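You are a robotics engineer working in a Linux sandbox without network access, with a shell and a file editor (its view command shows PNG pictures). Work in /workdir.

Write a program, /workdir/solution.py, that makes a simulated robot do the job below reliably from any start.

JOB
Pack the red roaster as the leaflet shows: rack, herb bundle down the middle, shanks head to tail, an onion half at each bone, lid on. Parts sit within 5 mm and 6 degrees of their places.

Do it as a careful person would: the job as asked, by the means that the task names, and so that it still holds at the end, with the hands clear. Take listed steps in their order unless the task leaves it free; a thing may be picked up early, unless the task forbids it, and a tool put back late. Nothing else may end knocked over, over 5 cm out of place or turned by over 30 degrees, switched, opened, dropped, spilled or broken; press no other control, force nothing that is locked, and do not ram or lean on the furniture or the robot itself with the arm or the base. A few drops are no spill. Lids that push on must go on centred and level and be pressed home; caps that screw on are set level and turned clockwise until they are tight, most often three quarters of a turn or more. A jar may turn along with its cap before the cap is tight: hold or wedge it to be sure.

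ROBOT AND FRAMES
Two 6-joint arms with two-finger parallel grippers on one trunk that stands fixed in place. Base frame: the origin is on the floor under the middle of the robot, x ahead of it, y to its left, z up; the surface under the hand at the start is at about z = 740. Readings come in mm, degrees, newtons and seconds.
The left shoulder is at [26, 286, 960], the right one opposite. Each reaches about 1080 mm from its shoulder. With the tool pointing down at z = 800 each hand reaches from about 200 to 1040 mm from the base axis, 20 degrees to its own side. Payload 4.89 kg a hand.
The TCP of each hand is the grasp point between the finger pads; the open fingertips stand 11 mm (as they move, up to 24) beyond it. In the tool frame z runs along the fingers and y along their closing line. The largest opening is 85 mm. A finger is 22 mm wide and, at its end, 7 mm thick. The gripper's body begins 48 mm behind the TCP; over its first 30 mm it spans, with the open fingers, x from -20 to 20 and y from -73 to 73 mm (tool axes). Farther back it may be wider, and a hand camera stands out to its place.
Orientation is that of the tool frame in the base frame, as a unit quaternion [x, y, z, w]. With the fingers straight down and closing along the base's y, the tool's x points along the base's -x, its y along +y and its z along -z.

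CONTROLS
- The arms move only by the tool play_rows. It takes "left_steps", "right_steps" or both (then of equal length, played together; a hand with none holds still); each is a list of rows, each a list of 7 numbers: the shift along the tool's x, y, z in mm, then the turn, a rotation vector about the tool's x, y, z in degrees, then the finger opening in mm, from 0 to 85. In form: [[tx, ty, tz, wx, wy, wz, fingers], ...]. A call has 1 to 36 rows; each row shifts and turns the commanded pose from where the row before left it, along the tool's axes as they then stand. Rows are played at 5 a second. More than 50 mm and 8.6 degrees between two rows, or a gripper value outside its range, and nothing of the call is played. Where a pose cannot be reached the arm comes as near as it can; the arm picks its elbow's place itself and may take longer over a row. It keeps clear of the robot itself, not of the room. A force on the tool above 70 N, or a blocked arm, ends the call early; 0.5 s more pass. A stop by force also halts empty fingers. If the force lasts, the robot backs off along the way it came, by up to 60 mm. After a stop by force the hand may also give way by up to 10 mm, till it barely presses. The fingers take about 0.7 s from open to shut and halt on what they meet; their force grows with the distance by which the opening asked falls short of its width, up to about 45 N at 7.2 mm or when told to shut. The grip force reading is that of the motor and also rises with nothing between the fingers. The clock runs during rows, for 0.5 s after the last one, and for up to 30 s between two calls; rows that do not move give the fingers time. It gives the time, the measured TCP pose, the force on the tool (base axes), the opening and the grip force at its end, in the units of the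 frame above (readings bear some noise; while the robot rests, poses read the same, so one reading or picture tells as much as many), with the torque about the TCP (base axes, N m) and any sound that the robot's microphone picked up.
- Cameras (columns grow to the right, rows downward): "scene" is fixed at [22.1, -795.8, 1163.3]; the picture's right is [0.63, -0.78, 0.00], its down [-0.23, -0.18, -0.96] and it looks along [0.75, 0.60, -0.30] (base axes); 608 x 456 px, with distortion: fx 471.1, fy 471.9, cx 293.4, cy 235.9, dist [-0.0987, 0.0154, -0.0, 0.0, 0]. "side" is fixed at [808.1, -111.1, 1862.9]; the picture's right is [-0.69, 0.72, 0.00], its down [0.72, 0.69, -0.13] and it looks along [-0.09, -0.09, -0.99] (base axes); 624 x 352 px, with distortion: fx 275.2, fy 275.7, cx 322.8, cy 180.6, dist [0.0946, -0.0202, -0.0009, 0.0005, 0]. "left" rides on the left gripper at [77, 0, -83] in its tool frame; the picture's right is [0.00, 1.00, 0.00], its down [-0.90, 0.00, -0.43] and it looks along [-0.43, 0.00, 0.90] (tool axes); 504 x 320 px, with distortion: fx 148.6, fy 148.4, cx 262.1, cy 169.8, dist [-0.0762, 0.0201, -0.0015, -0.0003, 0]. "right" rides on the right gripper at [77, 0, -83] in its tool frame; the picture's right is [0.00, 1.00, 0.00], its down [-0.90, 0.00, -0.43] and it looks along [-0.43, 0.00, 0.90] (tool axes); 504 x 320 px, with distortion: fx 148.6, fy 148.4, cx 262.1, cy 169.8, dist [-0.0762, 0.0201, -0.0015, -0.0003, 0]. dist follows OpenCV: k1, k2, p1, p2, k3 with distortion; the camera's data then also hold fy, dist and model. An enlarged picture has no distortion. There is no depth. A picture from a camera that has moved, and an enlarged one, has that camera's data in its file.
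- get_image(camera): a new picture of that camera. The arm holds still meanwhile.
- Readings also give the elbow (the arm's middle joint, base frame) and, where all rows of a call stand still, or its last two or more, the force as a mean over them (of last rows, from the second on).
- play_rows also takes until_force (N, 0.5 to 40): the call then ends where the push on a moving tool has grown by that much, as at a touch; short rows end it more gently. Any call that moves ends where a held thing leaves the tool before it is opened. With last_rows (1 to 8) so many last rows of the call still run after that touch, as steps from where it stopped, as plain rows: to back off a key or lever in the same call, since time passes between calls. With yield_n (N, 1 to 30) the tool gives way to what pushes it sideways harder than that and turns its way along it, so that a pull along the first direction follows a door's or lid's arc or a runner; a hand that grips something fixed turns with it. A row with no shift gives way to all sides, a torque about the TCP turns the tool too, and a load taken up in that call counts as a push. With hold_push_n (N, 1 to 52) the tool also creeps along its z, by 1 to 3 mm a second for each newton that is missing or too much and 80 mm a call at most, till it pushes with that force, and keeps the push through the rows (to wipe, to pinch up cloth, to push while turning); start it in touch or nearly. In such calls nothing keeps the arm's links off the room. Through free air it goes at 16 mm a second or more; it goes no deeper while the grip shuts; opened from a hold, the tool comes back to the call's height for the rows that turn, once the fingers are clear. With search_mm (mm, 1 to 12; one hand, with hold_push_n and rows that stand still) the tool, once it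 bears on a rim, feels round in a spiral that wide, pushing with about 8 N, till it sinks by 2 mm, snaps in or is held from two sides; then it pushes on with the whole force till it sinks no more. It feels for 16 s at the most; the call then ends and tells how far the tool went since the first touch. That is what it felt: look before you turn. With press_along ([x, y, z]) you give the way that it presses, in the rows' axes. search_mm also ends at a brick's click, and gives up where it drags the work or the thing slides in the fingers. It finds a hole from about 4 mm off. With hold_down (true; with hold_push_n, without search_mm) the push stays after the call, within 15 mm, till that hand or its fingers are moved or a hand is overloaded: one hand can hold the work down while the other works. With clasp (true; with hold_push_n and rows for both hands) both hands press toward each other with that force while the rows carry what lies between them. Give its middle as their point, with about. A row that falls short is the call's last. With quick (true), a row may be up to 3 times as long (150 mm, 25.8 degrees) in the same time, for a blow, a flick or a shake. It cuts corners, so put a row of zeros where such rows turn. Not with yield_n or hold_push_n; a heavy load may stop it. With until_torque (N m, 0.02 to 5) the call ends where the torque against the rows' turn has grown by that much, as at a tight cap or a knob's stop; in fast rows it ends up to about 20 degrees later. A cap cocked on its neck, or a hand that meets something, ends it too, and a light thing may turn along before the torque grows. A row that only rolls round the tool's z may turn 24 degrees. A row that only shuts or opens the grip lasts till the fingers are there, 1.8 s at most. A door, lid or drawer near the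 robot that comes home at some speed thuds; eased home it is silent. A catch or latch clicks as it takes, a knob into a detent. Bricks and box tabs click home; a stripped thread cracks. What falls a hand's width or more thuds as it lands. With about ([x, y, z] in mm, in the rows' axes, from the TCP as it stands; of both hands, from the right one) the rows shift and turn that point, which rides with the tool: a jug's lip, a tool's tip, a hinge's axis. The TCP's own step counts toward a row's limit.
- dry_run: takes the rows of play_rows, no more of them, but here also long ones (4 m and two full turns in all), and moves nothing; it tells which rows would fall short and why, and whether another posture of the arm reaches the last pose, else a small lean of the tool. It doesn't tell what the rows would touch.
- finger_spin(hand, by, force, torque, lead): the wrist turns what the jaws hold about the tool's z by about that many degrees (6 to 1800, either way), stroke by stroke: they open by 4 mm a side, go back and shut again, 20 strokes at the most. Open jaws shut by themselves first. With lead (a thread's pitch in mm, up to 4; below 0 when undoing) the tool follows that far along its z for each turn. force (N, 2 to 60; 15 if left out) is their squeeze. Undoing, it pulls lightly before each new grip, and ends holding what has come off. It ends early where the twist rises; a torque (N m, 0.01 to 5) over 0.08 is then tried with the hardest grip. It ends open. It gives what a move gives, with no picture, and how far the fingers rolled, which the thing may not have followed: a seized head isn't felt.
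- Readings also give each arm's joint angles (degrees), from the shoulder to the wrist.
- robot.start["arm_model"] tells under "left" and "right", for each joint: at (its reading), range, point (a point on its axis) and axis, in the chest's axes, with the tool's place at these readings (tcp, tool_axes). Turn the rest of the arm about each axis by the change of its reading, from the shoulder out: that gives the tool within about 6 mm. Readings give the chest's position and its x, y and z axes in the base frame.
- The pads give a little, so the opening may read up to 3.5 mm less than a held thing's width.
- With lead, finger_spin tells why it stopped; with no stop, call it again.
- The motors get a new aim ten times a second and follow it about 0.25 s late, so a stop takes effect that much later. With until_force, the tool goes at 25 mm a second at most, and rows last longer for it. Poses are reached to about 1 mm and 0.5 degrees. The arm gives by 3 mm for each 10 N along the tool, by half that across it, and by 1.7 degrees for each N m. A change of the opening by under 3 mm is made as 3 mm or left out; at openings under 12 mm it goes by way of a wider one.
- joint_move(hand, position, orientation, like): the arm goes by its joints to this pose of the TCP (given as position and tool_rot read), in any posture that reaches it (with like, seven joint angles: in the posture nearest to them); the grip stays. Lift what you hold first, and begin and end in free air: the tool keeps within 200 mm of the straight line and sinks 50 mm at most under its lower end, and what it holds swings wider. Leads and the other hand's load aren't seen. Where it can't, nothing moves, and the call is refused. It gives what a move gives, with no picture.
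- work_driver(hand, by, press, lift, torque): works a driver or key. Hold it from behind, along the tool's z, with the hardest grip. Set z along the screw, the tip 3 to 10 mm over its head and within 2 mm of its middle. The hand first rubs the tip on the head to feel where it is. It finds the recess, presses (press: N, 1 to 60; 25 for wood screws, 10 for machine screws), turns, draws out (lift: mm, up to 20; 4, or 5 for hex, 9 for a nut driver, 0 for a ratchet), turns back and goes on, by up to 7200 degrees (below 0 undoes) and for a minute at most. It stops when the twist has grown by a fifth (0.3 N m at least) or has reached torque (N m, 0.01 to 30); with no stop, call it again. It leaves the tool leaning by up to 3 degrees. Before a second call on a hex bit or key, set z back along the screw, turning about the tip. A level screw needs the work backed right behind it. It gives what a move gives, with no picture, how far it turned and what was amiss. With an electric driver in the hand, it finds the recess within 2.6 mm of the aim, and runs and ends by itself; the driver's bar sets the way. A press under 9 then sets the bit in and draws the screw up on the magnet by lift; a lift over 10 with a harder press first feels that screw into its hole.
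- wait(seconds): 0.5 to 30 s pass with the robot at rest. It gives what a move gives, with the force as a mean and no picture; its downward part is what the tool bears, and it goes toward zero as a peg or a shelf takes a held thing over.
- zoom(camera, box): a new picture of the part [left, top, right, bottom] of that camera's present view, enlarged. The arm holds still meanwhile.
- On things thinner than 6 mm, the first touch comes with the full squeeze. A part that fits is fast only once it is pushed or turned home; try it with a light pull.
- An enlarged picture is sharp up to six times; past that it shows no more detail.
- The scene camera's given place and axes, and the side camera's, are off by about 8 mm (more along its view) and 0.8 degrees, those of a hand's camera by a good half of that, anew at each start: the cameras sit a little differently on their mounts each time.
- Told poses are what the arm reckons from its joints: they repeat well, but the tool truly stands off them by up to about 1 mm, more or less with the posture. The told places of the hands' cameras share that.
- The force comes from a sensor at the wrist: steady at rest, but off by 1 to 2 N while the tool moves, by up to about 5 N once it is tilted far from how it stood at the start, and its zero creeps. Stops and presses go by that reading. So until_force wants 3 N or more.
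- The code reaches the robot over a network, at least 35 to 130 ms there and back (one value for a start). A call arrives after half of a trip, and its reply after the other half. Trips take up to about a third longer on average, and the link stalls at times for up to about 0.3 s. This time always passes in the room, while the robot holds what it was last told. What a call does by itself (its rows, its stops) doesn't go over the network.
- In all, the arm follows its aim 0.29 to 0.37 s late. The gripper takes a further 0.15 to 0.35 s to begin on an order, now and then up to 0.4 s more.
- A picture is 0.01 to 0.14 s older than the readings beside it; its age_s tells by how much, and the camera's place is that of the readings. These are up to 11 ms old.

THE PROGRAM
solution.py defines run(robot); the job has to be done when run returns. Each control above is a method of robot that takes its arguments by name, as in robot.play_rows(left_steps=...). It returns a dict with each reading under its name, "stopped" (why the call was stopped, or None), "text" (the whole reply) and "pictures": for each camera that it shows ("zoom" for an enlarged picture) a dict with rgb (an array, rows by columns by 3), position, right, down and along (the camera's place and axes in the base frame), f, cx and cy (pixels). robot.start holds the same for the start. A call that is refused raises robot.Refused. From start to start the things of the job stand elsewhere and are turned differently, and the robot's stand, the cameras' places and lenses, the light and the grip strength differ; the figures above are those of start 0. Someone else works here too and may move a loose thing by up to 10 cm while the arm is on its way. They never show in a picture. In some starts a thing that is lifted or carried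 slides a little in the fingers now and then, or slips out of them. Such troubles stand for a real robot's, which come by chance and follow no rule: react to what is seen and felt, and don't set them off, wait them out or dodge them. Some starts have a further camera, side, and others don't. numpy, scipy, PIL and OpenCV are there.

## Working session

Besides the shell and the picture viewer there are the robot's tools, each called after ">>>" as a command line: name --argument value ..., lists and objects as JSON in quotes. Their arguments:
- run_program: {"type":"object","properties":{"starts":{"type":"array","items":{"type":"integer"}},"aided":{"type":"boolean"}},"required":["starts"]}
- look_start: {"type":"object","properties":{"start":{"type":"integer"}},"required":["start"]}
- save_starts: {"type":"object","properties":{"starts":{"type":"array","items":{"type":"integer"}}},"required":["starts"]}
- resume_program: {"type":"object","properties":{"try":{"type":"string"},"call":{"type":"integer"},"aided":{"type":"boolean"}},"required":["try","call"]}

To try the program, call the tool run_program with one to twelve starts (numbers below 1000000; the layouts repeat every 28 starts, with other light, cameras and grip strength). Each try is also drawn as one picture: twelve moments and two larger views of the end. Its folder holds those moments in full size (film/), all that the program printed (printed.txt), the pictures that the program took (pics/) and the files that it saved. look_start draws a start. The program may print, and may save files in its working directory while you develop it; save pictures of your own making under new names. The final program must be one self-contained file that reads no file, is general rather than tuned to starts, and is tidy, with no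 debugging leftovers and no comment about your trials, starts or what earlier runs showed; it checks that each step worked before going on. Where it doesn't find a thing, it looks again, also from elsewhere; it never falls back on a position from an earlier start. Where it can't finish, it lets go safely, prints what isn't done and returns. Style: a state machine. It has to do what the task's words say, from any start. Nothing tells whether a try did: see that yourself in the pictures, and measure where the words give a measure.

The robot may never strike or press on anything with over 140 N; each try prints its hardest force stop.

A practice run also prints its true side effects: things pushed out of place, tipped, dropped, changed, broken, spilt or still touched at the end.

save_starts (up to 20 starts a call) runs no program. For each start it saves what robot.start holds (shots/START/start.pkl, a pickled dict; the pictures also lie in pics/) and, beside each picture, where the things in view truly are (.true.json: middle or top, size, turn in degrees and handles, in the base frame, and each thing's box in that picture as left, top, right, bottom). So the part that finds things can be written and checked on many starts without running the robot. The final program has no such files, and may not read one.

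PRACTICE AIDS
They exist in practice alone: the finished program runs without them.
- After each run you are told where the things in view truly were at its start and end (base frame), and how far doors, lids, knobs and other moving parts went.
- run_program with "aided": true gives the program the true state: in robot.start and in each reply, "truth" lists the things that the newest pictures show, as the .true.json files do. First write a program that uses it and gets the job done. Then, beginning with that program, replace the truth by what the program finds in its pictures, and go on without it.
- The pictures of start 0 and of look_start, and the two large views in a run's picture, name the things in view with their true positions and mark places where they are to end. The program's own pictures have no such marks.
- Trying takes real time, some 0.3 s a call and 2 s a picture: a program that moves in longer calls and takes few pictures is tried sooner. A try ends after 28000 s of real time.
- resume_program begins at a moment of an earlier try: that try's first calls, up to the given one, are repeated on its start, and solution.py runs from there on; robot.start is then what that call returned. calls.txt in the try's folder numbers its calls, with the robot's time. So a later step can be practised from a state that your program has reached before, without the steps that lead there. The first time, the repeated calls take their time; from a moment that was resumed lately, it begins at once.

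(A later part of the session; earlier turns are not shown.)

```bash
cd /workdir && cat src/c_shapes.py
```

```text
# ---------------------------------------------------------------------------------------------
# Colours

def redness(image):
    red, blue = hues(image)
    return ramp(red, 0.45, 0.75) * ramp(blue, 0.25, 0.1)


def purpleness(image):
    red, blue = hues(image)
    return ramp(red + blue, 0.25, 0.55) * ramp(blue, 0.0, 0.12)


def disc(radius):
    return cv2.getStructuringElement(cv2.MORPH_ELLIPSE, (2 * int(radius) + 1,) * 2)


def dip(chart, width):
    """How far a map lies under its surroundings, in patches up to this many pixels wide."""
    return cv2.morphologyEx(blurred(chart, 0.5 + width / 40), cv2.MORPH_CLOSE, disc(width / 2),
                            borderType=cv2.BORDER_REPLICATE) - chart


def brownness(image, pace):
    """Patches of brown or green on a paler and greyer ground."""
    blue = hues(blurred(image, 2 / pace))[1]
    contrast = dip(np.log(image.min(2) + 6.0), 90 / pace) + 1.5 * dip(blue, 90 / pace)
    return ramp(contrast, 0.6, 1.0) * ramp(blue, -0.05, -0.2) * (1 - redness(image))


# ---------------------------------------------------------------------------------------------
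# Shapes: how each kind of thing looks, what room it takes and how it can be held

BOARD = 12.0                # top of the prep board over the table
RACK_FOOT = 4.0             # floor of the roaster over the table
DECK = RACK_FOOT + PLATE    # top of the rack's plate, in the roaster
LID_SEAT = 80.0             # foot of the lid, on the roaster

Jaws = namedtuple("Jaws", "tool width")         # tool: its pose in the part's frame
Grip = namedtuple("Grip", "entry hold cost")    # the jaws as they meet the part and as they hold it


def pinch(point, width, depth, lean=0.0, pitch=0.0, yaw=0.0, cost=0.0, skew=0.0):
    """The grip whose fingertips pass a point by this depth.

    With a skew the fingers meet the part at an angle, and swing it square as they close.
    """
    axes = turn_x(lean) @ turn_y(pitch) @ turn_z(yaw) @ DOWN @ shift(0, 0, depth - fingertip(width))
    return Grip(Jaws(shift(*point) @ turn_z(skew) @ axes, width + 0.5 * abs(skew)),
                Jaws(shift(*point) @ axes, width), cost)


def curve_normals(pixels):
    """The outward normals of a closed curve in a picture."""
    along = unit(np.roll(pixels, -1, 0) - np.roll(pixels, 1, 0))
    normals = np.c_[along[:, 1], -along[:, 0]]
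    return normals * np.sign(((pixels - pixels.mean(0)) * normals).sum())


def beyond(*overshoots):
    """The signed distance from a solid, given how far points lie past each of its faces."""
    overshoots = np.array(overshoots)
    return np.linalg.norm(np.maximum(overshoots, 0), axis=0) + np.minimum(overshoots.max(0), 0)


def box_distance(points, middle, half):
    return beyond(*(np.abs(points - middle) - half).T)


def oval_distance(points, half_x, half_y, power=3.1):
    """The signed distance from an upright superellipse, to first order."""
    x, y = np.abs(points[:, 0]) / half_x + 1e-6, np.abs(points[:, 1]) / half_y + 1e-6
    size = (x ** power + y ** power) ** (1 / power)
    slope = np.hypot((x / size) ** (power - 1) / half_x, (y / size) ** (power - 1) / half_y)
    return (size - 1) / slope


class Shape:
    """A kind of thing.

    Each kind has a name, a size (its radius), points on its surface, a plan (its outline from
    above) and a slack (how well edges fit it). It also tells its outline in a picture, maps of
    how much a picture looks like it, the distance of points from it, and its grips.
    """

    rest = 0.0              # height of the frame over what the part rests on
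    sight = 0.0             # height, in the frame, of the plane in which the part is looked for
    band = (4, 12)          # the strip round its plan that should look different from it
    period = 180            # the turn about z after which it is the same again
    supports = (0.0,)       # heights over the table that it may rest on
    level_tilt = 2.5        # how much a level part may seem to lean
    leeway = LOOSE
    least_share = 0.5       # of its outline, that has to fit the pictures
    firm = True             # whether it may be gripped with full force
    touch = 10.0            # N that show it has been set down

    @staticmethod
    def pallors(red, green, blue):
        """Measures of which one at least rises across the outline, from the part to its ground."""
        return [np.minimum(green, blue)]

    def turns(self):
        """The turns that leave the part as it was."""
        return [turn_z(yaw) for yaw in range(0, 360, self.period)]

    def hide(self, view, pose):
        """The view with this part marked as out of sight."""
        return view

    def fit(self, views, guess, leeway, spans=(10, 7, 4, 3, 2.5)):
        return fit_outline(self, views, guess, leeway, spans)

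    def measure(self, views, guess):
        """The pose near a guess that fits the pictures best, and the share that fits."""
        return self.fit(views, guess, self.leeway)

    def merit(self, views, pose, share):
        """How far a fit is to be believed."""
        return share

    def best(self, views, fits):
        return max(fits, key=lambda fit: self.merit(views, *fit))

    def candidates(self, view, middle, half):
        """Level poses near a point, at its height, that suit the picture; the best come first."""
        pace, extent = 2.0, np.abs(self.plan).max() + self.band[1]
        frame = shift(middle[0], middle[1], middle[2] + self.sight)
        image, in_sight, points = rectify(view, frame, (half + extent,) * 2, pace)
        inside, around = (np.where(in_sight, chart, blind).astype(np.float32)
                          for chart, blind in zip(self.maps(image, pace), (0.2, 0.4)))
        size = int(extent / pace) + 1
        yaws = np.arange(0, self.period, 4 if extent > 100 else 10)
        scores = []
        for yaw in yaws:
            stamp = np.zeros((2 * size + 1,) * 2, np.uint8)
            corners = (self.plan @ turn_z(yaw)[:2, :2].T / pace + size) * 8
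            cv2.fillPoly(stamp, [np.round(corners).astype(np.int32)], 1, shift=3)
            away = cv2.distanceTransform(1 - stamp, cv2.DIST_L2, 3) * pace
            band = (away > self.band[0]) & (away <= self.band[1])
            scores.append(cv2.filter2D(inside, -1, stamp / stamp.sum())
                          - cv2.filter2D(around, -1, band / band.sum()))
        best, turn = np.max(scores, 0), np.argmax(scores, 0)
        best[(np.abs(points - frame[:3, 3])[..., :2] > half).any(-1)] = -1
        found = []
        while best.max() > 0.3 and len(found) < 4:
            peak = np.unravel_index(np.argmax(best), best.shape)
            found.append(level(*points[peak][:2], middle[2], yaws[turn[peak]]))
            local = apply(inverse(found[-1]), points)[..., :2]
            best[(np.abs(local) < np.abs(self.plan).max(0) + 8).all(-1)] = -1
        return found

    def guesses(self, views, middle, half):
        """Poses near a point at which the candidates of two pictures meet."""
        lift = np.array([0, 0, self.sight])
        for support in self.supports if np.ptp(self.supports) > 20 else [np.mean(self.supports)]:
            place = middle[0], middle[1], TABLE + support + self.rest
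            for pair in itertools.product(*(self.candidates(view, place, half) for view in views)):
                point, miss = crossing(views, [pose[:3, 3] + lift for pose in pair])
                if miss < 10 and -20 < point[2] - self.sight - place[2] < 90:
                    yield placed(pair[0], point - lift)

    def locate(self, views, middle, half):
        """Every (pose, share) near a point in which two pictures show the part, best first."""
        fits = [self.measure(views, guess) for guess in self.guesses(views, middle, half)]
        return sorted((fit for fit in fits if fit[1] > self.least_share
                       and fit[0][2, 3] > TABLE + self.rest - 8), key=lambda fit: -fit[1])

    def seems_level(self, pose):
        return tilt_of(pose) < self.level_tilt

    def flattened(self, views, pose, share, supports):
        """The exact pose if the pictures show the part level on one of these supports, or None."""
        support = min(supports, key=lambda height: abs(TABLE + height + self.rest - pose[2, 3]))
        guess = level(pose[0, 3], pose[1, 3], TABLE + support + self.rest, yaw_of(pose))
        off = abs(guess[2, 3] - pose[2, 3])
        if off > 9 or tilt_of(pose) > max(14 * (not self.firm), self.level_tilt):
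            return None
        flat, flat_share = self.fit(views, guess, FLAT, (7, 4, 3, 2.5))
        return flat if off < 4.5 and self.seems_level(pose) or flat_share > share - 0.05 else None


class Roaster(Shape):
    """Known by the inner edge of its red rim. The frame lies in its foot, x along its length."""

    name, size, slack, sight, band = "roaster", 145.0, 1.0, 87.3, (0, 7)
    leeway = FLAT
    points = oval(120.4, 85.6, 3.09, 160) + [0, 0, sight]
    plan = points[:, :2]

    def outline(self, view, pose):
        return self.points, -curve_normals(view.project(apply(pose, self.points)))

    def maps(self, image, pace):
        line = np.maximum(redness(image), ramp(dip(-hues(image)[0], 12 / pace), 0.06, 0.16))
        return 1 - redness(image), 1 - cv2.dilate(line, disc(3 / pace))

    def measure(self, views, guess):
        return self.fit(views, placed(guess, (guess[0, 3], guess[1, 3], TABLE)), FLAT)

    def distance(self, points):
        """Points have to keep to the side of the wall that the lowest of them is on."""
        flare = 0.1 * np.clip(points[:, 2], 0, 88)
        outside = oval_distance(points, 111.6 + flare, 76.8 + flare) - 2.3
        wall = outside * np.sign(outside[np.argmin(points[:, 2])]) - 2.3
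        return np.minimum(beyond(wall, points[:, 2] - 88),
                          box_distance(np.abs(points), (133, 0, 76), (12, 36, 7)))


class Lid(Shape):
    """Known by the bead round its edge. The frame lies in its foot, x along its length."""

    name, size, slack, sight, band = "lid", 130.0, 1.5, 9.3, (3, 14)
    supports, touch = (0.0, LID_SEAT), 12.0
    points = oval(121.4, 86.4, 3.15, 160) + [0, 0, sight]
    plan = oval(126.3, 91.3, 3.15, 60)[:, :2]

    @staticmethod
    def pallors(red, green, blue):
        return [150 * (green + 4) / (red + 4)]

    def outline(self, view, pose):
        pixels = view.project(apply(pose, self.points))
        normals = curve_normals(pixels)
        return self.points - 4.9 * sight_planes(view, pixels, normals)[0] @ pose[:3, :3], normals

    def maps(self, image, pace):
        return (redness(image),) * 2

    def knob(self, view, middle, half):
        """A point on the line of sight to the darkest grey patch that has red round it."""
        pace = 2.0
        image, in_sight, points = rectify(view, shift(*middle[:2], TABLE + 90), (half, half), pace)
        dark = dip(np.log(image[..., 0] + 6), 70 / pace)
        grey = ramp(np.abs(hues(image)).sum(0), 0.7, 0.3)
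        score = blurred(dark * grey * in_sight, 10 / pace) * blurred(redness(image), 25 / pace)
        return points.reshape(-1, 3)[np.argmax(score)]

    def guesses(self, views, middle, half):
        """Level poses, and poses that lean every way under the knob."""
        yield from super().guesses(views, middle, half)
        point, miss = crossing(views, [self.knob(view, middle, half + 60) for view in views])
        if miss < 10 and TABLE + 58 < point[2] < TABLE + 170:
            for lean in np.r_[oval(20, 20, 2, 4), oval(42, 42, 2, 4)]:
                yield twist(np.r_[point, lean]) @ shift(0, 0, -52)

    def distance(self, points):
        return np.minimum(beyond(oval_distance(points, 126.3, 91.3), points[:, 2] - 34),
                          box_distance(points, (0, 0, 40), (19, 19, 20)))

    def grips(self, pose):
        return [pinch((0, 0, 52), 37.5, 18, yaw=yaw, cost=0.3 * (yaw != 0)) for yaw in (0, 90)]


class Rack(Shape):
    """Known by its holes. The frame lies in the top of its plate, x along its length."""

    name, size, rest, supports, touch = "rack", 115.0, PLATE, (0.0, RACK_FOOT), 9.0
    points = oval(109.5, 74.5, 3.1, 60)

    def guesses(self, views, middle, half):
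        """The first pose that any picture gives: flat on the table, higher up, or leaning."""
        planes = [shift(0, 0, PLATE), shift(0, 0, 80)] + [
            level(0, 0, 55, yaw) @ turn_x(40) for yaw in (0, 180, 90, 270)]
        for plane, view in itertools.product(planes, views):
            found = find_holes(view, shift(*middle[:2], TABLE) @ plane, (half + self.size,) * 2)
            if found:
                return [found[0]]
        return []

    def fit(self, views, guess, leeway, spans=None):
        holes, sightings = hole_points(HOLES), []
        for view in views:
            spots = hole_spots(view, guess, (self.size, 80))
            if len(spots):
                miss, index = cKDTree(spots).query(apply(guess, holes))
                sightings.append((view, holes[miss < 7], view.project(spots[index[miss < 7]])))
        if sum(len(points) for _, points, _ in sightings) < 8:
            return guess, 0.0
        pose, good = fit_holes(sightings, guess, leeway)
        in_sight = sum(view.sees(view.project(apply(pose, holes))).sum() for view in views)
        return pose, good.sum() / max(in_sight, 15)

    def distance(self, points):
        """From the two upright handles."""
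        return box_distance(np.abs(points), (79, 0, 26), (13, 2, 27))

    def grips(self, pose):
        """By the edges of a handle, which keeps the rack from sagging; else by its faces."""
        return ([pinch((-79, 0, 32), 26.0, 0, yaw=yaw) for yaw in (-90, 90)]
                + [pinch((-79, 0, 16), 4.0, 0, yaw=yaw, cost=4) for yaw in (0, 180)])


class Food(Shape):
    """A solid of rings round an axis, with the frame in its middle.

    A ring is its place on the axis, its radius, and the radius's waves: cos, sin and cos 2.
    """

    supports, level_tilt, firm, touch = (0.0, BOARD), 5.0, False, 3.5
    bite = 6.5              # how far under its width the fingers are sent
    squeeze = 12.0          # N that hold it well and do it no harm
    axis, rings = np.eye(4), ()

    def __init__(self):
        rings = np.array([ring + (0,) * (5 - len(ring)) for ring in self.rings], float)
        run = np.r_[0, np.cumsum(np.hypot(*np.diff(rings[:, :2], axis=0).T))]
        self.profile = np.stack([np.interp(np.linspace(0, run[-1], int(run[-1] / 2)), run, column)
                                 for column in rings.T], 1)
        self.angles = np.arange(0.0, 360.0, 5.0)
        cos, sin = np.cos(np.radians(self.angles)), np.sin(np.radians(self.angles))
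        radii = self.profile[:, 1:] @ [np.ones_like(cos), cos, sin, cos * cos - sin * sin]
        along = self.profile[:, :1] + np.zeros_like(radii)
        self.skin = apply(self.axis, np.stack([along, radii * cos, radii * sin], -1))
        self.skin[..., 2] = np.maximum(self.skin[..., 2], -self.rest)
        self.points = self.skin.reshape(-1, 3)
        self.plan = cv2.convexHull(self.points[:, :2].astype(np.float32))[:, 0]
        self.size = float(np.linalg.norm(self.points, axis=1).max())

    def ring(self, along):
        """The radius at places on the axis, and the two offsets of the ring's middle."""
        return [np.interp(along, self.profile[:, 0], column) for column in self.profile.T[1:4]]

    def silhouette(self, view, pose):
        """The part's mask in a picture, and the pixels of its points."""
        pixels = view.project(apply(pose, self.skin))
        mask = np.zeros(view.free.shape, np.uint8)
        for ring in range(0, len(pixels) - 1, 2):
            fill_hull(mask, pixels[ring:ring + 3].reshape(-1, 2), 1)
        return mask, pixels.reshape(-1, 2)

    def hide(self, view, pose):
        view = copy.copy(view)
        view.free = view.free * (1 - self.silhouette(view, pose)[0])
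        return view

    def outline(self, view, pose):
        mask, pixels = self.silhouette(view, pose)
        contours = cv2.findContours(mask, cv2.RETR_EXTERNAL, cv2.CHAIN_APPROX_NONE)[0]
        if not contours or len(max(contours, key=len)) < 30:
            return np.zeros((0, 3)), np.zeros((0, 2))
        curve = gaussian_filter1d(max(contours, key=len)[:, 0] * 1.0, 3, axis=0, mode="wrap")
        normals = curve_normals(curve)
        in_frame = ((curve > 3) & (curve < view.size - 4)).all(1)
        keep = np.nonzero(in_frame)[0][::1 + len(curve) // 200]
        nearest = cKDTree(pixels).query(curve[keep] + 12 * normals[keep])[1]
        return self.points[nearest], normals[keep]

    def distance(self, points):
        along, y, z = apply(self.axis.T, points).T
        radius, middle_y, middle_z = self.ring(along)
        return beyond(np.hypot(y - middle_y, z - middle_z) - radius - 1.0,
                      np.abs(along) - self.profile[-1, 0])

    def rested(self, views, pose):
        """The pose, moved along the line of sight until the part is down on a board or the rack."""
        sight = unit(sum(unit(view.eye - pose[:3, 3]) for view in views))
        return shift(*sight * -self.afloat(pose) / sight[2]) @ pose

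    def afloat(self, pose):
        """How far the part would hang over the highest thing that it is likely to rest on."""
        return max(0.0, apply(pose, self.points)[:, 2].min() - TABLE - DECK)

    def merit(self, views, pose, share):
        return share * (1 - 0.3 * ramp(self.afloat(pose), 2, 12))

    def layings(self, pose):
        """Orientations in which to lay the part down, each with a cost for not being upright."""
        return [(np.eye(4), 0.0)]


class Shank(Food):
    """x runs to the bone; upright, the herb crust lies between +y and +z."""

    name, slack, period, rest, least_share, squeeze = "shank", 2.0, 360, 26.0, 0.42, 19.0
    leeway = (40, 40, 40, 0.02, 20, 40)
    rings = (
        (-62.5, 4.2, -0.5, -2.0), (-59, 12.3, 0.3, -2.8), (-55, 17.0, 0.4, -3.4, -0.5),
        (-50, 20.3, 0.5, -3.0, -0.9), (-44, 23.4, 0.5, -2.8, -1.1), (-37, 24.8, 0.1, -2.9, -1.6),
        (-30, 25.4, -0.1, -3.5, -1.3), (-22, 26.1, 0.5, -3.7, -0.3), (-14, 24.7, 0.5, -2.7, -0.3),
        (-6, 22.7, 1.1, -1.6, -0.8), (2, 20.0, 0.7, -1.9, -1.2), (10, 17.7, 0.2, -2.3, -1.0),
        (18, 15.4, -0.9, -2.9), (26, 13.0, 0.3, -3.3), (34, 10.9, 2.1, -3.5), (41, 9.5, 0.8, -2.7),
        (46, 7.7, 0.9, -2.5), (50, 5.3, 0.5, -3.6), (54, 5.2, 0.4, -4.0), (58, 6.6, 0.4, -4.2),
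        (62.5, 6.7, 0.5, -4.0),
    )

    @staticmethod
    def pallors(red, green, blue):
        return [np.minimum(green, blue), 150 * (blue + 4) / (np.maximum(red, green) + 4)]

    def maps(self, image, pace):
        return (brownness(image, pace),) * 2

    def crust_turn(self, views, pose):
        """The turn about x that lays the model's crust on the one seen."""
        skin = self.skin[(self.profile[:, 0] > -50) & (self.profile[:, 0] < 28)]
        points, outward = apply(pose, skin), unit(skin * [0, 1, 1]) @ pose[:3, :3].T
        votes = np.zeros(len(self.angles))
        for view in views:
            pixels = view.project(points)
            facing = ramp((outward * unit(view.eye - points)).sum(-1), 0.2, 0.6) * view.sees(pixels)
            red, blue = np.subtract(hues(sample(view.colour, pixels)), view.cast()[:, None, None])
            votes += (facing * ramp(blue, 0.0, -0.25) * np.clip((0.14 - red) / 0.1, -1, 1)).sum(0)
        turns = np.arange(-180.0, 180.0)
        crust = ramp(np.abs(wrap(self.angles - 45 - turns[:, None])), 58, 42)
        return turn_x(turns[np.argmax(crust @ votes)])

    def measure(self, views, guess):
        pose = self.fit(views, guess, self.leeway)[0]
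        guesses = [pose, self.rested(views, pose)] if self.afloat(pose) > 3 else [pose]
        rolled = [pose @ self.crust_turn(views, pose) for pose in guesses]
        fits = [self.fit(views, pose, self.leeway, (6, 4, 2.5)) for pose in rolled]
        return self.best(views, fits)

    def seems_level(self, pose):
        return abs(pitch_of(pose)) < 3.5

    def layings(self, pose):
        """A shank on its side is rolled back in steps that the wrist can lean through."""
        roll = roll_of(pose)
        step = roll if abs(roll) < 58 else np.sign(roll) * min(56, abs(roll) / 2 + 12)
        return [(turn_x(roll - part * step), 8 * (1 - part))
                for part in ((1, 0.5, 0) if abs(roll) > 15 else (1,))]

    def grips(self, pose):
        """By the thick end, or by the taper where the fingers need room: that is less sure."""
        thick = itertools.product((-24, -14), (0, -12, 12, -25, 25), (8, 4, 0))
        taper = itertools.product((4, 7, 10, 13, 16), (0, -5, 5, -10, 10, -16, 16), (4, 0))
        found = []
        for (along, pitch, depth), lean, yaw in itertools.product(
                (*thick, *taper), np.linspace(-37.5, 37.5, 13), (0, 180)):
            lean = lean - roll_of(pose)
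            middle = np.r_[along, self.ring(along)[1:]]
            axes = turn_x(lean) @ turn_y(pitch)
            local = (self.points - middle) @ axes[:3, :3]
            across = local[(np.abs(local[:, 0]) < 11) & (local[:, 2] > -depth), 1]
            middle += axes[:3, 1] * (across.max() + across.min()) / 2
            width = np.ptp(across) + np.interp(along, (0, 13), (1.0, 3.0))
            cost = 0.1 * max(0, along + 10) + {8: 0.0, 4: 0.4, 0: 3.0}[depth]
            found.append(pinch(middle, width, depth, lean, pitch, yaw, cost))
        return found


class Onion(Food):
    """z runs from the flat base up to the cut face."""

    name, slack, period, rest, axis = "onion half", 1.2, 5, 14.0, turn_y(-90)
    leeway, least_share = (40, 40, 40, 15, 15, 0.02), 0.45
    rings = ((-14, 20.7), (-9, 22.0), (-4, 22.2), (0, 21.4), (4, 20.3), (9, 18.2), (14, 14.5))
    face = oval(14.4, 14.4, 2, 48) + [0, 0, 14]

    @staticmethod
    def pallors(red, green, blue):
        return [np.minimum(green, blue), 300 * (green + 4) / (red + blue + 8)]

    def outline(self, view, pose):
        """The outline of the skin, and the edge of the cut face where skin shows beyond it."""
        points, normals = super().outline(view, pose)
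        eye = unit(apply(inverse(pose), view.eye))
        skin = (points[:, 2] < 12) | (eye[2] < 0.1)
        shows = (unit(self.face + [0, 0, 4]) @ eye > 0.25) & (eye[2] > 0.4)
        inward = -curve_normals(view.project(apply(pose, self.face)))
        return np.r_[points[skin], self.face[shows]], np.r_[normals[skin], inward[shows]]

    def maps(self, image, pace):
        purple = purpleness(image)
        pink = ramp(np.add(*hues(image)), 0.06, 0.16) * cv2.dilate(purple, disc(25 / pace))
        return pink * (1 - redness(image)), purple

    def likeness(self, views, pose):
        """How well the pictures show pale flesh on the cut face, and dark skin elsewhere."""
        matches = [np.zeros(1)]
        for view in views:
            skin = self.silhouette(view, pose)[0]
            shown = skin * view.free > 0
            if apply(inverse(pose), view.eye)[2] > self.rest:
                fill_hull(skin, view.project(apply(pose, self.face)), 0)
            if shown.any():
                light = np.log(view.colour[shown][:, 1] + 6)
                flesh = ramp(light - np.percentile(light, 20), 0.6, 1.0)
                matches.append(np.abs(flesh - skin[shown]))
        return np.concatenate(matches).mean()

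    def merit(self, views, pose, share):
        """Upside down it looks much as it does at a steep lean, in which it would not rest."""
        odds = 1.09 if tilt_of(pose) > 179 else 1.0
        return super().merit(views, pose, share) * self.likeness(views, pose) ** 4 * odds

    def measure(self, views, guess):
        """Where the guess does not fit well, the onion half may have toppled."""
        fits = [self.fit(views, guess, self.leeway)]
        if self.merit(views, *fits[0]) < 0.4:
            leeway = (40, 40, 40, 40, 40, 0.02)
            for tilt, yaw in [(0, 0), (180, 0), *itertools.product((60, 120), range(0, 360, 60))]:
                pose = level(*guess[:3, 3], yaw) @ turn_y(tilt)
                fits.append(self.fit(views, pose, leeway))
                fits.append(self.fit(views, self.rested(views, pose), leeway, (7, 5, 4, 3, 2.5)))
        pose = self.best(views, fits)[0]
        if tilt_of(pose) > 90:
            upturned = self.rested(views, placed(DOWN, pose[:3, 3]))
            fits.append(self.fit(views, upturned, (40, 40, 3, 0.02, 0.02, 0.02)))
        return self.best(views, fits)

    def layings(self, pose):
        """Let go at under 60 degrees it falls onto its base; from upside down it takes two goes."""
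        tilt = tilt_of(pose)
        if tilt < 30:
            return super().layings(pose)
        costs = ({0: 0.0, 20: 0.5, 35: 1.5, 48: 3.5, 62: 12.0, 120: 15.0} if tilt < 135 else
                 {112: 0.0, 122: 1.0, 180: 15.0})
        return [(turn_y(sign * rest), cost) for rest, cost in costs.items() for sign in (1, -1)]

    def grips(self, pose):
        """The higher the fingertips, the more room they leave and the less sure is their hold.

        Toppled, it is taken across its skin from any side, or by its two faces.
        """
        if tilt_of(pose) >= 30:
            return ([pinch((0, 0, -5), 45.5, depth, 0, pitch, 0, 0.4 * (8 - depth))
                     for depth, pitch in itertools.product((8, 3), range(-180, 180, 8))]
                    + [pinch((0, 0, 0), 28.5, depth, 0, 90, yaw, 2 - 0.4 * depth)
                       for depth, yaw in itertools.product((2, -2, -5), (-90, 90))])
        heights = (5, 45.5, 0.0), (10, 45.0, 0.3), (12, 44.3, 1.2), (15, 42.5, 4.5)
        return [pinch((along, 0, -6), width, 8 - height, lean, pitch, yaw, cost + 0.05 * along)
                for (height, width, cost), (pitch, along), lean, yaw in itertools.product(
                    heights, ((0, 0), (-5, 0), (-10, 4), (-24, 0)), (0, -4, 4), (0, 180))]


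class Herb(Food):
    """x runs along the bundle."""

    name, slack, rest, band, bite, squeeze = "herb bundle", 1.5, 9.0, (4, 18), 5.0, 8.0
    leeway = (40, 40, 40, 0.02, 20, 40)
    rings = ((-45, 4.0), (-41, 6.8), (-36, 8.8), (36, 8.8), (41, 6.8), (45, 4.0))

    def maps(self, image, pace):
        brown = brownness(image, pace)
        green = brown * ramp(np.add(*hues(image)), -0.2, -0.4)
        return brown * cv2.dilate(green, disc(4 / pace)), brown

    def grips(self, pose):
        """Square across it; or, at the end of the arm's reach, slanting at its near end."""
        square = [pinch((along, 0, 0), 19.5, depth, lean, pitch,
                        cost=0.06 * abs(along) + 0.5 * (5 - depth) + (lean / 14) ** 2)
                  for along, lean, pitch, depth in itertools.product(
                      (0, -12, 12, -24, 24), range(-21, 22, 7), range(-40, 41, 10), (5, 2.5, 0))]
        far = [pinch((-22, 0, 0), 19.5, depth, 0, pitch, cost=4 + 0.04 * abs(skew), skew=skew)
               for (pitch, depth), skew in itertools.product(
                   ((-30, 1), (-40, 0), (-50, -1)), (-15, 15, -30, 30, -45, 45))]
        return square + far


ROASTER, LID, RACK, SHANK, ONION, HERB = Roaster(), Lid(), Rack(), Shank(), Onion(), Herb()
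```

```bash
cd /workdir && cat src/d_plan.py && cat dev/log.py && cat build.sh
```

```text
# ---------------------------------------------------------------------------------------------
# Planning how to take a part from where it lies to where it should lie

ROOMY = 12.0                # more clearance than this gains nothing
TIGHTEST = -2.0             # and with less than this no grip is tried
APPROACH = 60.0             # the hand comes and goes slowly over this length
LIFT = 70.0                 # a part has to be within reach up to this far over where it rests
NUDGE = 36.0                # how far the fingers push a thing that they cannot grip
WRIST = 70.0                # room needed round the middle of a wrist joint

Stance = namedtuple("Stance", "cost pose floor")    # pose: of the part
Plan = namedtuple("Plan", "grip start goal pick_margin put_margin")


class Thing:
    """A part that has been seen."""

    def __init__(self, shape, pose):
        self.shape, self.pose = shape, pose
        self.is_level = self.is_staged = False
        self.bumps = []             # where fingertips were stopped on their way to it
        self.corrections = self.nudges = 0


def raised(pose, height):
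    return shift(0, 0, height) @ pose


def backed(tool, length=APPROACH):
    """A tool pose drawn back from the part: as steeply up as the plane of the jaws allows."""
    return shift(*length * unit([0, 0, 1] - tool[2, 1] * tool[:3, 1])) @ tool


@functools.lru_cache(maxsize=None)
def gripper_points(opening):
    """Points all over the fingers, and on the connector, camera and wrist behind them."""
    points = [(x, side * y, z)
              for half, corners in finger_blocks(opening)
              for a, b in zip(corners, corners[1:] + corners[:1])
              for y, z in np.linspace(a, b, int(np.hypot(*np.subtract(a, b)) / 5) + 1, False)
              for x in np.linspace(-half, half, 5) for side in (1, -1)]
    points += itertools.product((-54, -42, -31), (-20, 0, 20), (-73, -92, -111))
    points += [(x, y, z) for x, z in ((85, -73), (97, -95), (64, -83)) for y in (-13, 0, 13)]
    return np.concatenate([points] + [oval(40, 40, 2, 16) + [0, 0, z] for z in (-93, -135, -175)])


def clearance(points, things):
    """The least distance from these points to these things, up to ROOMY. Firm things give less."""
    points, room = points[points[:, 2] < TABLE + 105], ROOMY
    for thing in things:
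        near = points[np.hypot(*(points - thing.pose[:3, 3]).T[:2]) < thing.shape.size + ROOMY]
        if len(near):
            least = thing.shape.distance(apply(inverse(thing.pose), near)).min()
            room = min(room, least, 2 * least if thing.shape.firm else least)
    return room


def hand_room(tool, opening, floor, others):
    """The clearance of the gripper at a pose and on its ways from there, and its lowest point."""
    points = apply(tool, gripper_points(round(opening)))
    lowest = points[:, 2].min()
    room = clearance(points, others) if lowest > floor + 1.5 else -np.inf
    if room < TIGHTEST:
        return room, lowest
    tips = points[points[:, 2] < lowest + 10]
    swept = [points[::3] + way for way in np.linspace(0, (backed(tool) - tool)[:3, 3], 6)]
    swept += [tips + [0, 0, 12], tips + [0, 0, 24]]
    return min(room, clearance(np.concatenate(swept), others)), lowest


def wrist_is_clear(arm, tool, things):
    joints = arm.wrist(tool)
    lowest = joints[:, 2].min() - WRIST
    return lowest > TABLE + 105 or lowest > TABLE and all(
        thing.shape.distance(apply(inverse(thing.pose), joints)).min() > WRIST for thing in things)


def stance(shape, pose, cost=0.0):
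    """A part with the floor that it rests on. The height of a leaning part is less sure."""
    floor = apply(pose, shape.points)[:, 2].min() - 2.0 * (tilt_of(pose) > 1)
    return Stance(cost, pose, max(floor, TABLE))


def best_stance(arm, jaws, stances, others, least_room, budget, kerb=TABLE, bumps=()):
    """The cheapest of these stances for the jaws, with its full cost; None if all are over budget.

    Under the height kerb, and near the bumps, the fingers might meet something that is not known.
    """
    best = None
    for cost, pose, floor in stances:
        tool = pose @ jaws.tool
        cost += (tilt_of(tool @ DOWN) / 30) ** 2 + 0.004 * abs(arm.reach(tool)[1])
        for bump, tip in itertools.product(bumps, fingertips(tool, jaws.width)):
            cost += 1.5 / (1 + (np.hypot(*(bump - tip)[:2]) / 10) ** 2)
        if cost < budget and all(map(arm.reaches, (tool, raised(tool, LIFT), backed(tool)))):
            room, lowest = hand_room(tool, jaws.width + 4, floor, others)
            if room >= least_room and wrist_is_clear(arm, tool, others):
                cost += 12 / (room + 3) + 0.15 * max(0.0, max(floor + 4, kerb) - lowest)
                if cost < budget:
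                    best, budget = Stance(cost, pose, floor), cost
    return best


def finger_margin(jaws, held, others, widest=8):
    """How far to open each finger from the part: as near to it as to anything else."""
    def least_gap(margin):
        opening = jaws.width + 2 * margin
        return min(margin, hand_room(held.pose @ jaws.tool, opening, held.floor, others)[0])

    return max((margin for margin in (2, 3, 4, 6, 8) if margin <= widest), key=least_gap)


def plan_transfer(arm, thing, goals, others, mishaps):
    """The best grip by which an arm can take a thing to one of these stances, or None.

    After mishaps a sure hold counts for more and room for less, and the choice is varied.
    """
    shape, chance = thing.shape, np.random.default_rng(mishaps)
    least_room = max(TIGHTEST, 0.5 - 0.5 * mishaps - 1.5 * thing.is_staged)
    starts = [stance(shape, thing.pose @ turn) for turn in shape.turns()]
    grips = [grip._replace(cost=grip.cost * (1 + 0.3 * mishaps) + chance.uniform(0, 0.4 * mishaps))
             for grip in shape.grips(thing.pose)]
    best, budget = None, np.inf
    for grip in sorted(grips, key=lambda grip: grip.cost):
        if grip.cost >= budget:
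            break
        pick = best_stance(arm, grip.entry, starts, others, least_room, budget - grip.cost,
                           TABLE + BOARD + 2, thing.bumps)
        put = pick and best_stance(arm, grip.hold, goals, others, least_room,
                                   budget - grip.cost - pick.cost)
        if put:
            best, budget = (grip, pick, put), grip.cost + put.cost + pick.cost
    if best is None:
        return None
    grip, pick, put = best
    widest = (8, 3, 2)[len(thing.bumps) // 2 % 3]
    return Plan(grip, pick.pose, put.pose, finger_margin(grip.entry, pick, others, widest),
                finger_margin(grip.hold, put, others))


def shoulders(points, heading):
    """Stances of the shut fingertips from which to push these points: the lower, the better.

    Where there is no room behind the part, the fingers press on its top and draw it.
    """
    frame = level(*points.mean(0), heading)
    local = apply(inverse(frame), points)
    for across in np.linspace(-0.3, 0.3, 5) * np.ptp(local[:, 1]):
        strip = local[np.abs(local[:, 1] - across) < 9]
        top = strip[:, 2].max()
        for depth, behind in ((12, 10), (8, 10), (4, 10), (0, 0), (0, -4), (0, -8)):
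            back = strip[strip[:, 2] > top - depth - 0.5, 0].min() - behind
            yield Stance(0.4 * (12 - depth) + 0.04 * abs(across) + 0.15 * max(0, -behind),
                         frame @ shift(back, across, top - depth), TABLE + 4)


def plan_nudge(arm, thing, others, target, mishaps):
    """A tool pose from which to push a piece of food toward free room, and the way; or None.

    Fingers that point back against the way tend to slide off.
    """
    chance, angles = np.random.default_rng(mishaps), (0, -15, 15, -30, 30)
    points = apply(thing.pose, thing.shape.points[::3])
    firm = [other for other in others if other.shape.firm]
    ways = [(0.05 * gap(shift(*way) @ thing.pose, target) + chance.uniform(0, 0.3 * mishaps)
             - 0.5 * clearance(points + way, others), way) for way in oval(NUDGE, NUDGE, 2, 16)]
    best, budget = None, np.inf
    for cost, way in sorted(ways, key=lambda pair: pair[0])[:4]:
        stances = [start._replace(cost=cost + start.cost + chance.uniform(0, 0.2 * mishaps))
                   for start in shoulders(points, np.degrees(np.arctan2(way[1], way[0])))]
        for lean, pitch, yaw in itertools.product(angles, angles, range(0, 360, 45)):
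            jaws, risk = pinch((0, 0, 0), 0.0, 0.0, lean, pitch, yaw).hold, 0.15 * max(0, pitch)
            start = best_stance(arm, jaws, stances, others, 0.5, budget - risk)
            if start and hand_room(shift(*way) @ start.pose @ jaws.tool, 0, TABLE, firm)[0] > 0:
                best, budget = (start.pose @ jaws.tool, way), start.cost + risk
    return best


# ---- development logging
import pickle, time as _time, os as _os
from PIL import Image as _Image
np.set_printoptions(linewidth=200,suppress=True,precision=1)
_LOG=open('log.txt','w')
def log(*a): print(*a,file=_LOG,flush=True)
_print=print
def print(*a,**k):
    if 'file' not in k: _print(*a,file=_LOG,flush=True)
    if not str(a[0]).startswith('Setback'): _print(*a,**k)
_K={'red roaster':ROASTER,'red roaster lid':LID,'seared lamb shank':SHANK,'red onion half':ONION,'herb bundle':HERB,'roasting rack':RACK}
_S=dict(truth=[],n=0,clock=0,pics=[],calls=0,state='')
def _tpose(t):
    c=list(t['centre']);n=t['name']
    if 'roaster' in n: c[2]=t['foot_top_z'][0]
    if 'rack' in n: c[2]=t['foot_top_z'][0]+PLATE
    return level(*c,t['yaw']+(0 if 'shank' in n else 90))
def _d(p): return '(%.1f,%.1f,%.1f y%.1f p%.1f r%.1f)'%(*p[:3,3],yaw_of(p),pitch_of(p),roll_of(p))
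def _vs(shape,p):
    T=[t for t in _S['truth'] if _K.get(t['name']) is shape]
    if not T: return ''
    t=min(T,key=lambda t:gap(_tpose(t),p));q=_tpose(t)
    return ' ERR(%.1f,%.1f,%.1f y%.1f t%d)'%(*(p-q)[:3,3],wrap(yaw_of(p)-yaw_of(q),shape.period) if shape is not ONION else 0,t['tilt'])
class _Robot:
    def __init__(s,r): s.r=r;s.start=r.start;s.Refused=r.Refused
    def zoom(s,**k):
        r=s.r.zoom(**k);_S['truth']=r.get('truth',_S['truth']);_S['last']=r['pictures']['zoom'];_S['calls']+=1;return r
    def play_rows(s,**k):
        r=s.r.play_rows(**k);_S['truth']=r.get('truth',_S['truth']);_S['clock']=r['clock'];_S['calls']+=1
        a='left' if 'left_steps' in k else 'right';rows=np.array(k[a+'_steps'])
        if 'until_force' in k or 'hold_push_n' in k or r['stopped'] or not rows[:,:6].any():
            log('    #%d'%_S['calls'],a[0],len(rows),'rows ask %.1f'%rows[-1,6],'->',r[a+'_position'],'F',r[a+'_ft_force'],'w',r[a+'_width'],'f',r[a+'_finger_force'],(r['stopped'] or '')[:90])
        if r['stopped'] and 'left the tool' in r['stopped'] and _S.get('lift'): log('    SLIP after %.1fs moved'%(r['clock']-_S['lift'][0]),np.subtract(r[a+'_position'],_S['lift'][1]),_S['state'])
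        snd=[l for l in r['text'].split('\n') if 'sound' in l or 'heard' in l]
        if snd: log('    SOUND',snd)
        return r
    def __getattr__(s,n): return getattr(s.r,n)
_pic=Arm.picture
def _picture(s,points):
    v=_pic(s,points);v.index=len(_S['pics'])
    _S['pics'].append(dict(label=_S['state'],arm=s.name,camera=s.camera,opening=s.opening,picture=_S['last'],truth=_S['truth'],mount=s.mount,things=[(t.shape.name,t.pose,t.is_level) for t in _S['job'].things]))
    return v
Arm.picture=_picture
def _wrap_state(name):
    f=getattr(Job,name)
    def g(s,*a):
        _S['state']=name;log('%s t=%.0f call %d pic %d'%(name.upper(),_S['clock'],_S['calls'],len(_S['pics'])),s.thing.shape.name if s.thing else '',s.arm.name)
        if name=='carry': _S['lift']=(_S['clock'],s.arm.pose[:3,3])
        r=f(s,*a)
        if name=='calibrate':
            for arm in s.calibrated: log('   mount',arm.name,np.round(untwist(arm.mount),2).tolist())
        if name=='take_stock':
            for t in s.things: log('   stock',t.shape.name,_d(t.pose))
        if name=='inspect':
            log('   roaster',_d(s.roaster.pose),_vs(ROASTER,s.roaster.pose),'filled',list(s.filled))
            T=[t for t in _S['truth'] if t['name']=='red roaster']
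            for t in s.contents():
                o='   in: %s %s'%(t.shape.name,_d(inverse(s.roaster.pose)@t.pose))
                U=[u for u in _S['truth'] if _K.get(u['name']) is t.shape]
                if T and U: u=min(U,key=lambda u:gap(_tpose(u),t.pose));o+=' TRUE %s t%d'%(_d(inverse(_tpose(T[0]))@_tpose(u)),u['tilt'])
                log(o)
        if name=='make_plan' and s.plan:
            p=s.plan;h=p.grip.hold.tool@DOWN;oth=s.others(s.thing)
            log('   plan hold',_d(h),'w%.1f'%p.grip.hold.width,'goal',_d(p.goal),'margins',p.pick_margin,p.put_margin,'room %.1f/%.1f'%tuple(hand_room(q@p.grip.hold.tool,p.grip.hold.width+4,0,oth)[0] for q in(p.start,p.goal)))
        if name in('set_down',): log('   let go at',_d(s.thing.pose),_vs(s.thing.shape,s.thing.pose))
        return r
    g.__name__=name;setattr(Job,name,g)
for _n in 'find_rack calibrate take_stock search inspect choose nudge measure make_plan grasp carry set_down put_back recover finish'.split(): _wrap_state(_n)
_refit=Job.refit
def _refit2(s,thing,views):
    ok=_refit(s,thing,views);log('   refit',thing.shape.name,ok,'level' if thing.is_level else 'NOTLEVEL',_d(thing.pose),_vs(thing.shape,thing.pose),'share',_S.get('shares'));return ok
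Job.refit=_refit2
_fl=Shape.flattened
def _fl2(s,views,pose,share,supports):
    _S['quiet']=True;r=_fl(s,views,pose,share,supports)
    _S['shares']='%.2f free %s'%(share,_d(pose))+('' if r is None else ' flat %.2f'%s.fit(views,r,FLAT,(2.5,))[1]);_S['quiet']=False;return r
Shape.flattened=_fl2
def _wrap_fit(c):
    f=c.fit
    def g(s,views,guess,*a,**k):
        r=f(s,views,guess,*a,**k)
        if len(views)==1 and _S['state'] in('grasp','carry'): log('   fit1',s.name,'pic',views[0].index,'share %.2f'%r[1],'delta',untwist(inverse(guess)@r[0]),_vs(s,r[0]),'guess',_vs(s,guess))
        return r
    c.fit=g
_wrap_fit(Shape);_wrap_fit(Rack)
_cal=calibrate
def calibrate(sightings):
    r=_cal(sightings);log('   calib',len(sightings),'miss %.2f'%r[2],_d(r[1]),_vs(RACK,r[1]));return r
_scan=Job.scan
def _scan2(s,point,half,*a):
    n=len(s.things);t0=_time.time();_scan(s,point,half,*a);log('   scan',np.round(point),half,s.arm.name,'%.0fs'%(_time.time()-t0),[t.shape.name+_vs(t.shape,t.pose) for t in s.things[n:]])
Job.scan=_scan2
_fd=Job.feel_down
def _fd2(s,tool):
    h=_fd(s,tool);log('   rests %.1f over; off'%h,untwist(inverse(tool)@s.arm.pose),_vs(s.thing.shape,s.arm.pose@s.in_hand));return h
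Job.feel_down=_fd2
def run(robot):
    j=_S['job']=Job(_Robot(robot));t0=_time.time()
    try: j.run()
    finally:
        log('END t=%.0f real %.0f setbacks %d transfers %d pics %d'%(_S['clock'],_time.time()-t0,j.setbacks,j.transfers,len(_S['pics'])))
        pickle.dump(_S['pics'],open('data.pkl','wb'))
_rec=Job.recover
def _rec2(s):
    if s.mishaps>11: raise GiveUp('dev: stuck')
    return _rec(s)
_rec2.__name__='recover';Job.recover=_rec2
MOST_TRANSFERS=60
_draw=Job.push
def _draw2(s,tool,way): log('   draw',_d(tool@DOWN),way);_draw(s,tool,way)
Job.push=_draw2
#!/bin/bash
cd /workdir; cat src/a_base.py src/b_vision.py src/c_shapes.py src/d_plan.py src/e_job.py > solution.py
[ "$1" = dev ] && cat dev/log.py >> solution.py
[ -n "$2" ] && cat dev/$2.py >> solution.py
python3 -m py_compile solution.py && wc -l solution.py
```

```bash
cd /workdir && sed -n 1,70p runs/039_start300/log.txt | cut -c1-220; cat runs/039_start300/calls.txt | sed -n 30,60p | cut -c1-200
```

```text
FIND_RACK t=0 call 0 pic 0  left
CALIBRATE t=5 call 3 pic 1  right
   calib 5 miss 0.29 (884.7,24.4,749.0 y-0.1 p-0.0 r0.0)  ERR(-0.3,-0.6,-0.2 y-0.1 t0)
   calib 5 miss 0.25 (883.4,24.4,749.2 y-0.1 p-0.0 r0.0)  ERR(-1.6,-0.6,-0.0 y-0.1 t0)
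   mount right [0.88, -2.24, -11.33, -0.04, -0.47, -0.07]
   mount left [0.25, 1.12, 1.87, -0.32, -0.12, 0.23]
TAKE_STOCK t=40 call 24 pic 11  left
   scan [903. 214.] 240 left 12s ['shank ERR(-1.5,-1.1,0.2 y0.2 t0)', 'shank ERR(-1.3,-0.3,-2.0 y0.2 t0)', 'onion half ERR(-1.8,-0.8,-0.4 y0.0 t0)', 'onion half ERR(-1.8,-0.4,-0.7 y0.0 t0)', 'herb bundle ERR(-1.5,-0.5,-1
   scan [ 883. -276.] 240 right 15s ['roaster ERR(-0.9,-1.8,-0.0 y-0.1 t0)', 'lid ERR(-1.1,-0.7,-0.8 y-0.4 t0)']
   stock rack (883.4,24.4,749.2 y-0.1 p-0.0 r0.0)
   stock shank (817.5,151.9,778.2 y2.2 p-0.0 r2.0)
   stock shank (809.7,277.7,776.0 y94.2 p1.7 r3.1)
   stock onion half (922.2,246.2,765.6 y-0.0 p-2.0 r0.4)
   stock onion half (939.2,156.6,765.3 y0.0 p-1.9 r-0.5)
   stock herb bundle (1073.5,248.5,759.6 y51.0 p1.5 r0.0)
   stock roaster (896.1,-181.8,740.0 y4.9 p0.0 r0.0)
   stock lid (868.9,-409.7,739.2 y2.6 p0.6 r1.3)
INSPECT t=56 call 33 pic 15  right
   roaster (896.4,-180.9,740.0 y5.0 p0.0 r0.0)  ERR(-0.6,-0.9,-0.0 y0.0 t0) filled []
CHOOSE t=62 call 37 pic 17  right
MEASURE t=62 call 37 pic 17 rack right
   refit rack True level (884.6,24.3,749.2 y-0.0 p0.0 r-0.0)  ERR(-0.4,-0.7,0.0 y-0.0 t0) share 0.98 free (884.5,24.2,749.4 y-0.0 p0.2 r-0.0) flat 0.98
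MAKE_PLAN t=66 call 41 pic 19 rack right
   plan hold (-79.0,-0.0,56.0 y90.0 p-0.0 r0.0) w26.0 goal (896.4,-180.9,753.2 y5.0 p0.0 r0.0) margins 8 8 room 12.0/3.2
GRASP t=66 call 41 pic 19 rack right
    #43 r 11 rows ask 42.0 -> [804.9, 23.0, 864.9] F [0.1, 0.2, 0.9] w 42.4 f 0.1 
   fit1 rack pic 19 share 0.95 delta [ 0.3  0.2 -0.  -0.   0.   0. ]  ERR(-0.1,-0.5,-0.0 y-0.0 t0) guess  ERR(-0.4,-0.7,0.0 y-0.0 t0)
    #45 r 24 rows ask 42.0 -> [805.3, 25.6, 804.8] F [0.0, -0.3, 0.6] w 42.4 f 0.0 
    #46 r 3 rows ask 0.0 -> [805.3, 25.7, 805.0] F [-1.2, 0.5, 1.6] w 26.0 f 34.4 
CARRY t=79 call 46 pic 20 rack right
Setback: the rack has left the hand
RECOVER t=84 call 48 pic 20 rack right
TAKE_STOCK t=84 call 48 pic 20 rack right
   scan [ 897. -181.] 240 right 11s []
   scan [ 897. -181.] 130 right 9s []
   stock shank (817.5,151.9,778.2 y2.2 p-0.0 r2.0)
   stock shank (809.7,277.7,776.0 y94.2 p1.7 r3.1)
   stock onion half (922.2,246.2,765.6 y-0.0 p-2.0 r0.4)
   stock onion half (939.2,156.6,765.3 y0.0 p-1.9 r-0.5)
   stock herb bundle (1073.5,248.5,759.6 y51.0 p1.5 r0.0)
   stock roaster (896.4,-180.9,740.0 y5.0 p0.0 r0.0)
   stock lid (868.9,-409.7,739.2 y2.6 p0.6 r1.3)
INSPECT t=92 call 56 pic 24 rack right
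   roaster (896.6,-181.4,740.0 y5.0 p0.0 r-0.0)  ERR(-0.4,-0.4,-0.0 y0.0 t0) filled []
CHOOSE t=96 call 60 pic 26 rack right
SEARCH t=96 call 60 pic 26 rack right
   scan [ 897. -181.] 110 right 6s []
   scan [ 897. -181.] 110 right 8s []
   scan [ 975. -104.] 160 right 8s []
   scan [ 975. -312.] 160 right 8s []
   scan [ 755. -104.] 160 right 10s []
   scan [ 755. -312.] 160 right 10s []
   scan [975. 104.] 160 left 16s []
   scan [755. 104.] 160 right 20s []
   scan [ 975. -520.] 160 right 13s []
   scan [ 755. -520.] 160 right 9s []
   scan [975. 312.] 160 left 15s []
   scan [755. 312.] 160 left 9s []
   scan [975. 520.] 160 left 9s []
   scan [755. 520.] 160 left 10s []
INSPECT t=177 call 119 pic 54 rack left
    #121 r 13 rows ask 0.0 -> [604.2, -389.1, 1031.7] F [-0.3, -0.5, 0.0] w 0.0 f 27.4 stopped in row 5 (right hand): the held thing left the tool; the commanded pose is now the
    SLIP after 104.1s moved [-201.1 -414.8  226.7] inspect
    SOUND ['heard: thud']
Setback: stopped in row 5 (right hand): the held thing left the tool; the commanded pose is now the measured one
RECOVER t=183 call 121 pic 54 rack right
TAKE_STOCK t=183 call 121 pic 54 rack right
   scan [ 897. -181.] 240 right 10s []
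   scan [ 897. -181.] 130 right 8s []
   stock shank (817.5,151.9,778.2 y2.2 p-0.0 r2.0)
30 54.3 s play_rows
31 54.4 s zoom
32 56.1 s play_rows
33 56.2 s zoom
34 60.3 s play_rows
35 60.4 s zoom
36 61.7 s play_rows
37 61.8 s zoom
38 63.6 s play_rows
39 63.7 s zoom
40 65.5 s play_rows
41 65.5 s zoom
42 68.6 s play_rows
43 71.5 s play_rows
44 71.6 s zoom
45 77.2 s play_rows
46 79.1 s play_rows
47 81.0 s play_rows
48 83.5 s play_rows
49 85.9 s play_rows
50 86.0 s zoom
51 87.9 s play_rows
52 88.0 s zoom
53 90.5 s play_rows
54 90.6 s zoom
55 92.3 s play_rows
56 92.4 s zoom
57 94.1 s play_rows
58 94.2 s zoom
59 95.5 s play_rows
60 95.6 s zoom
```

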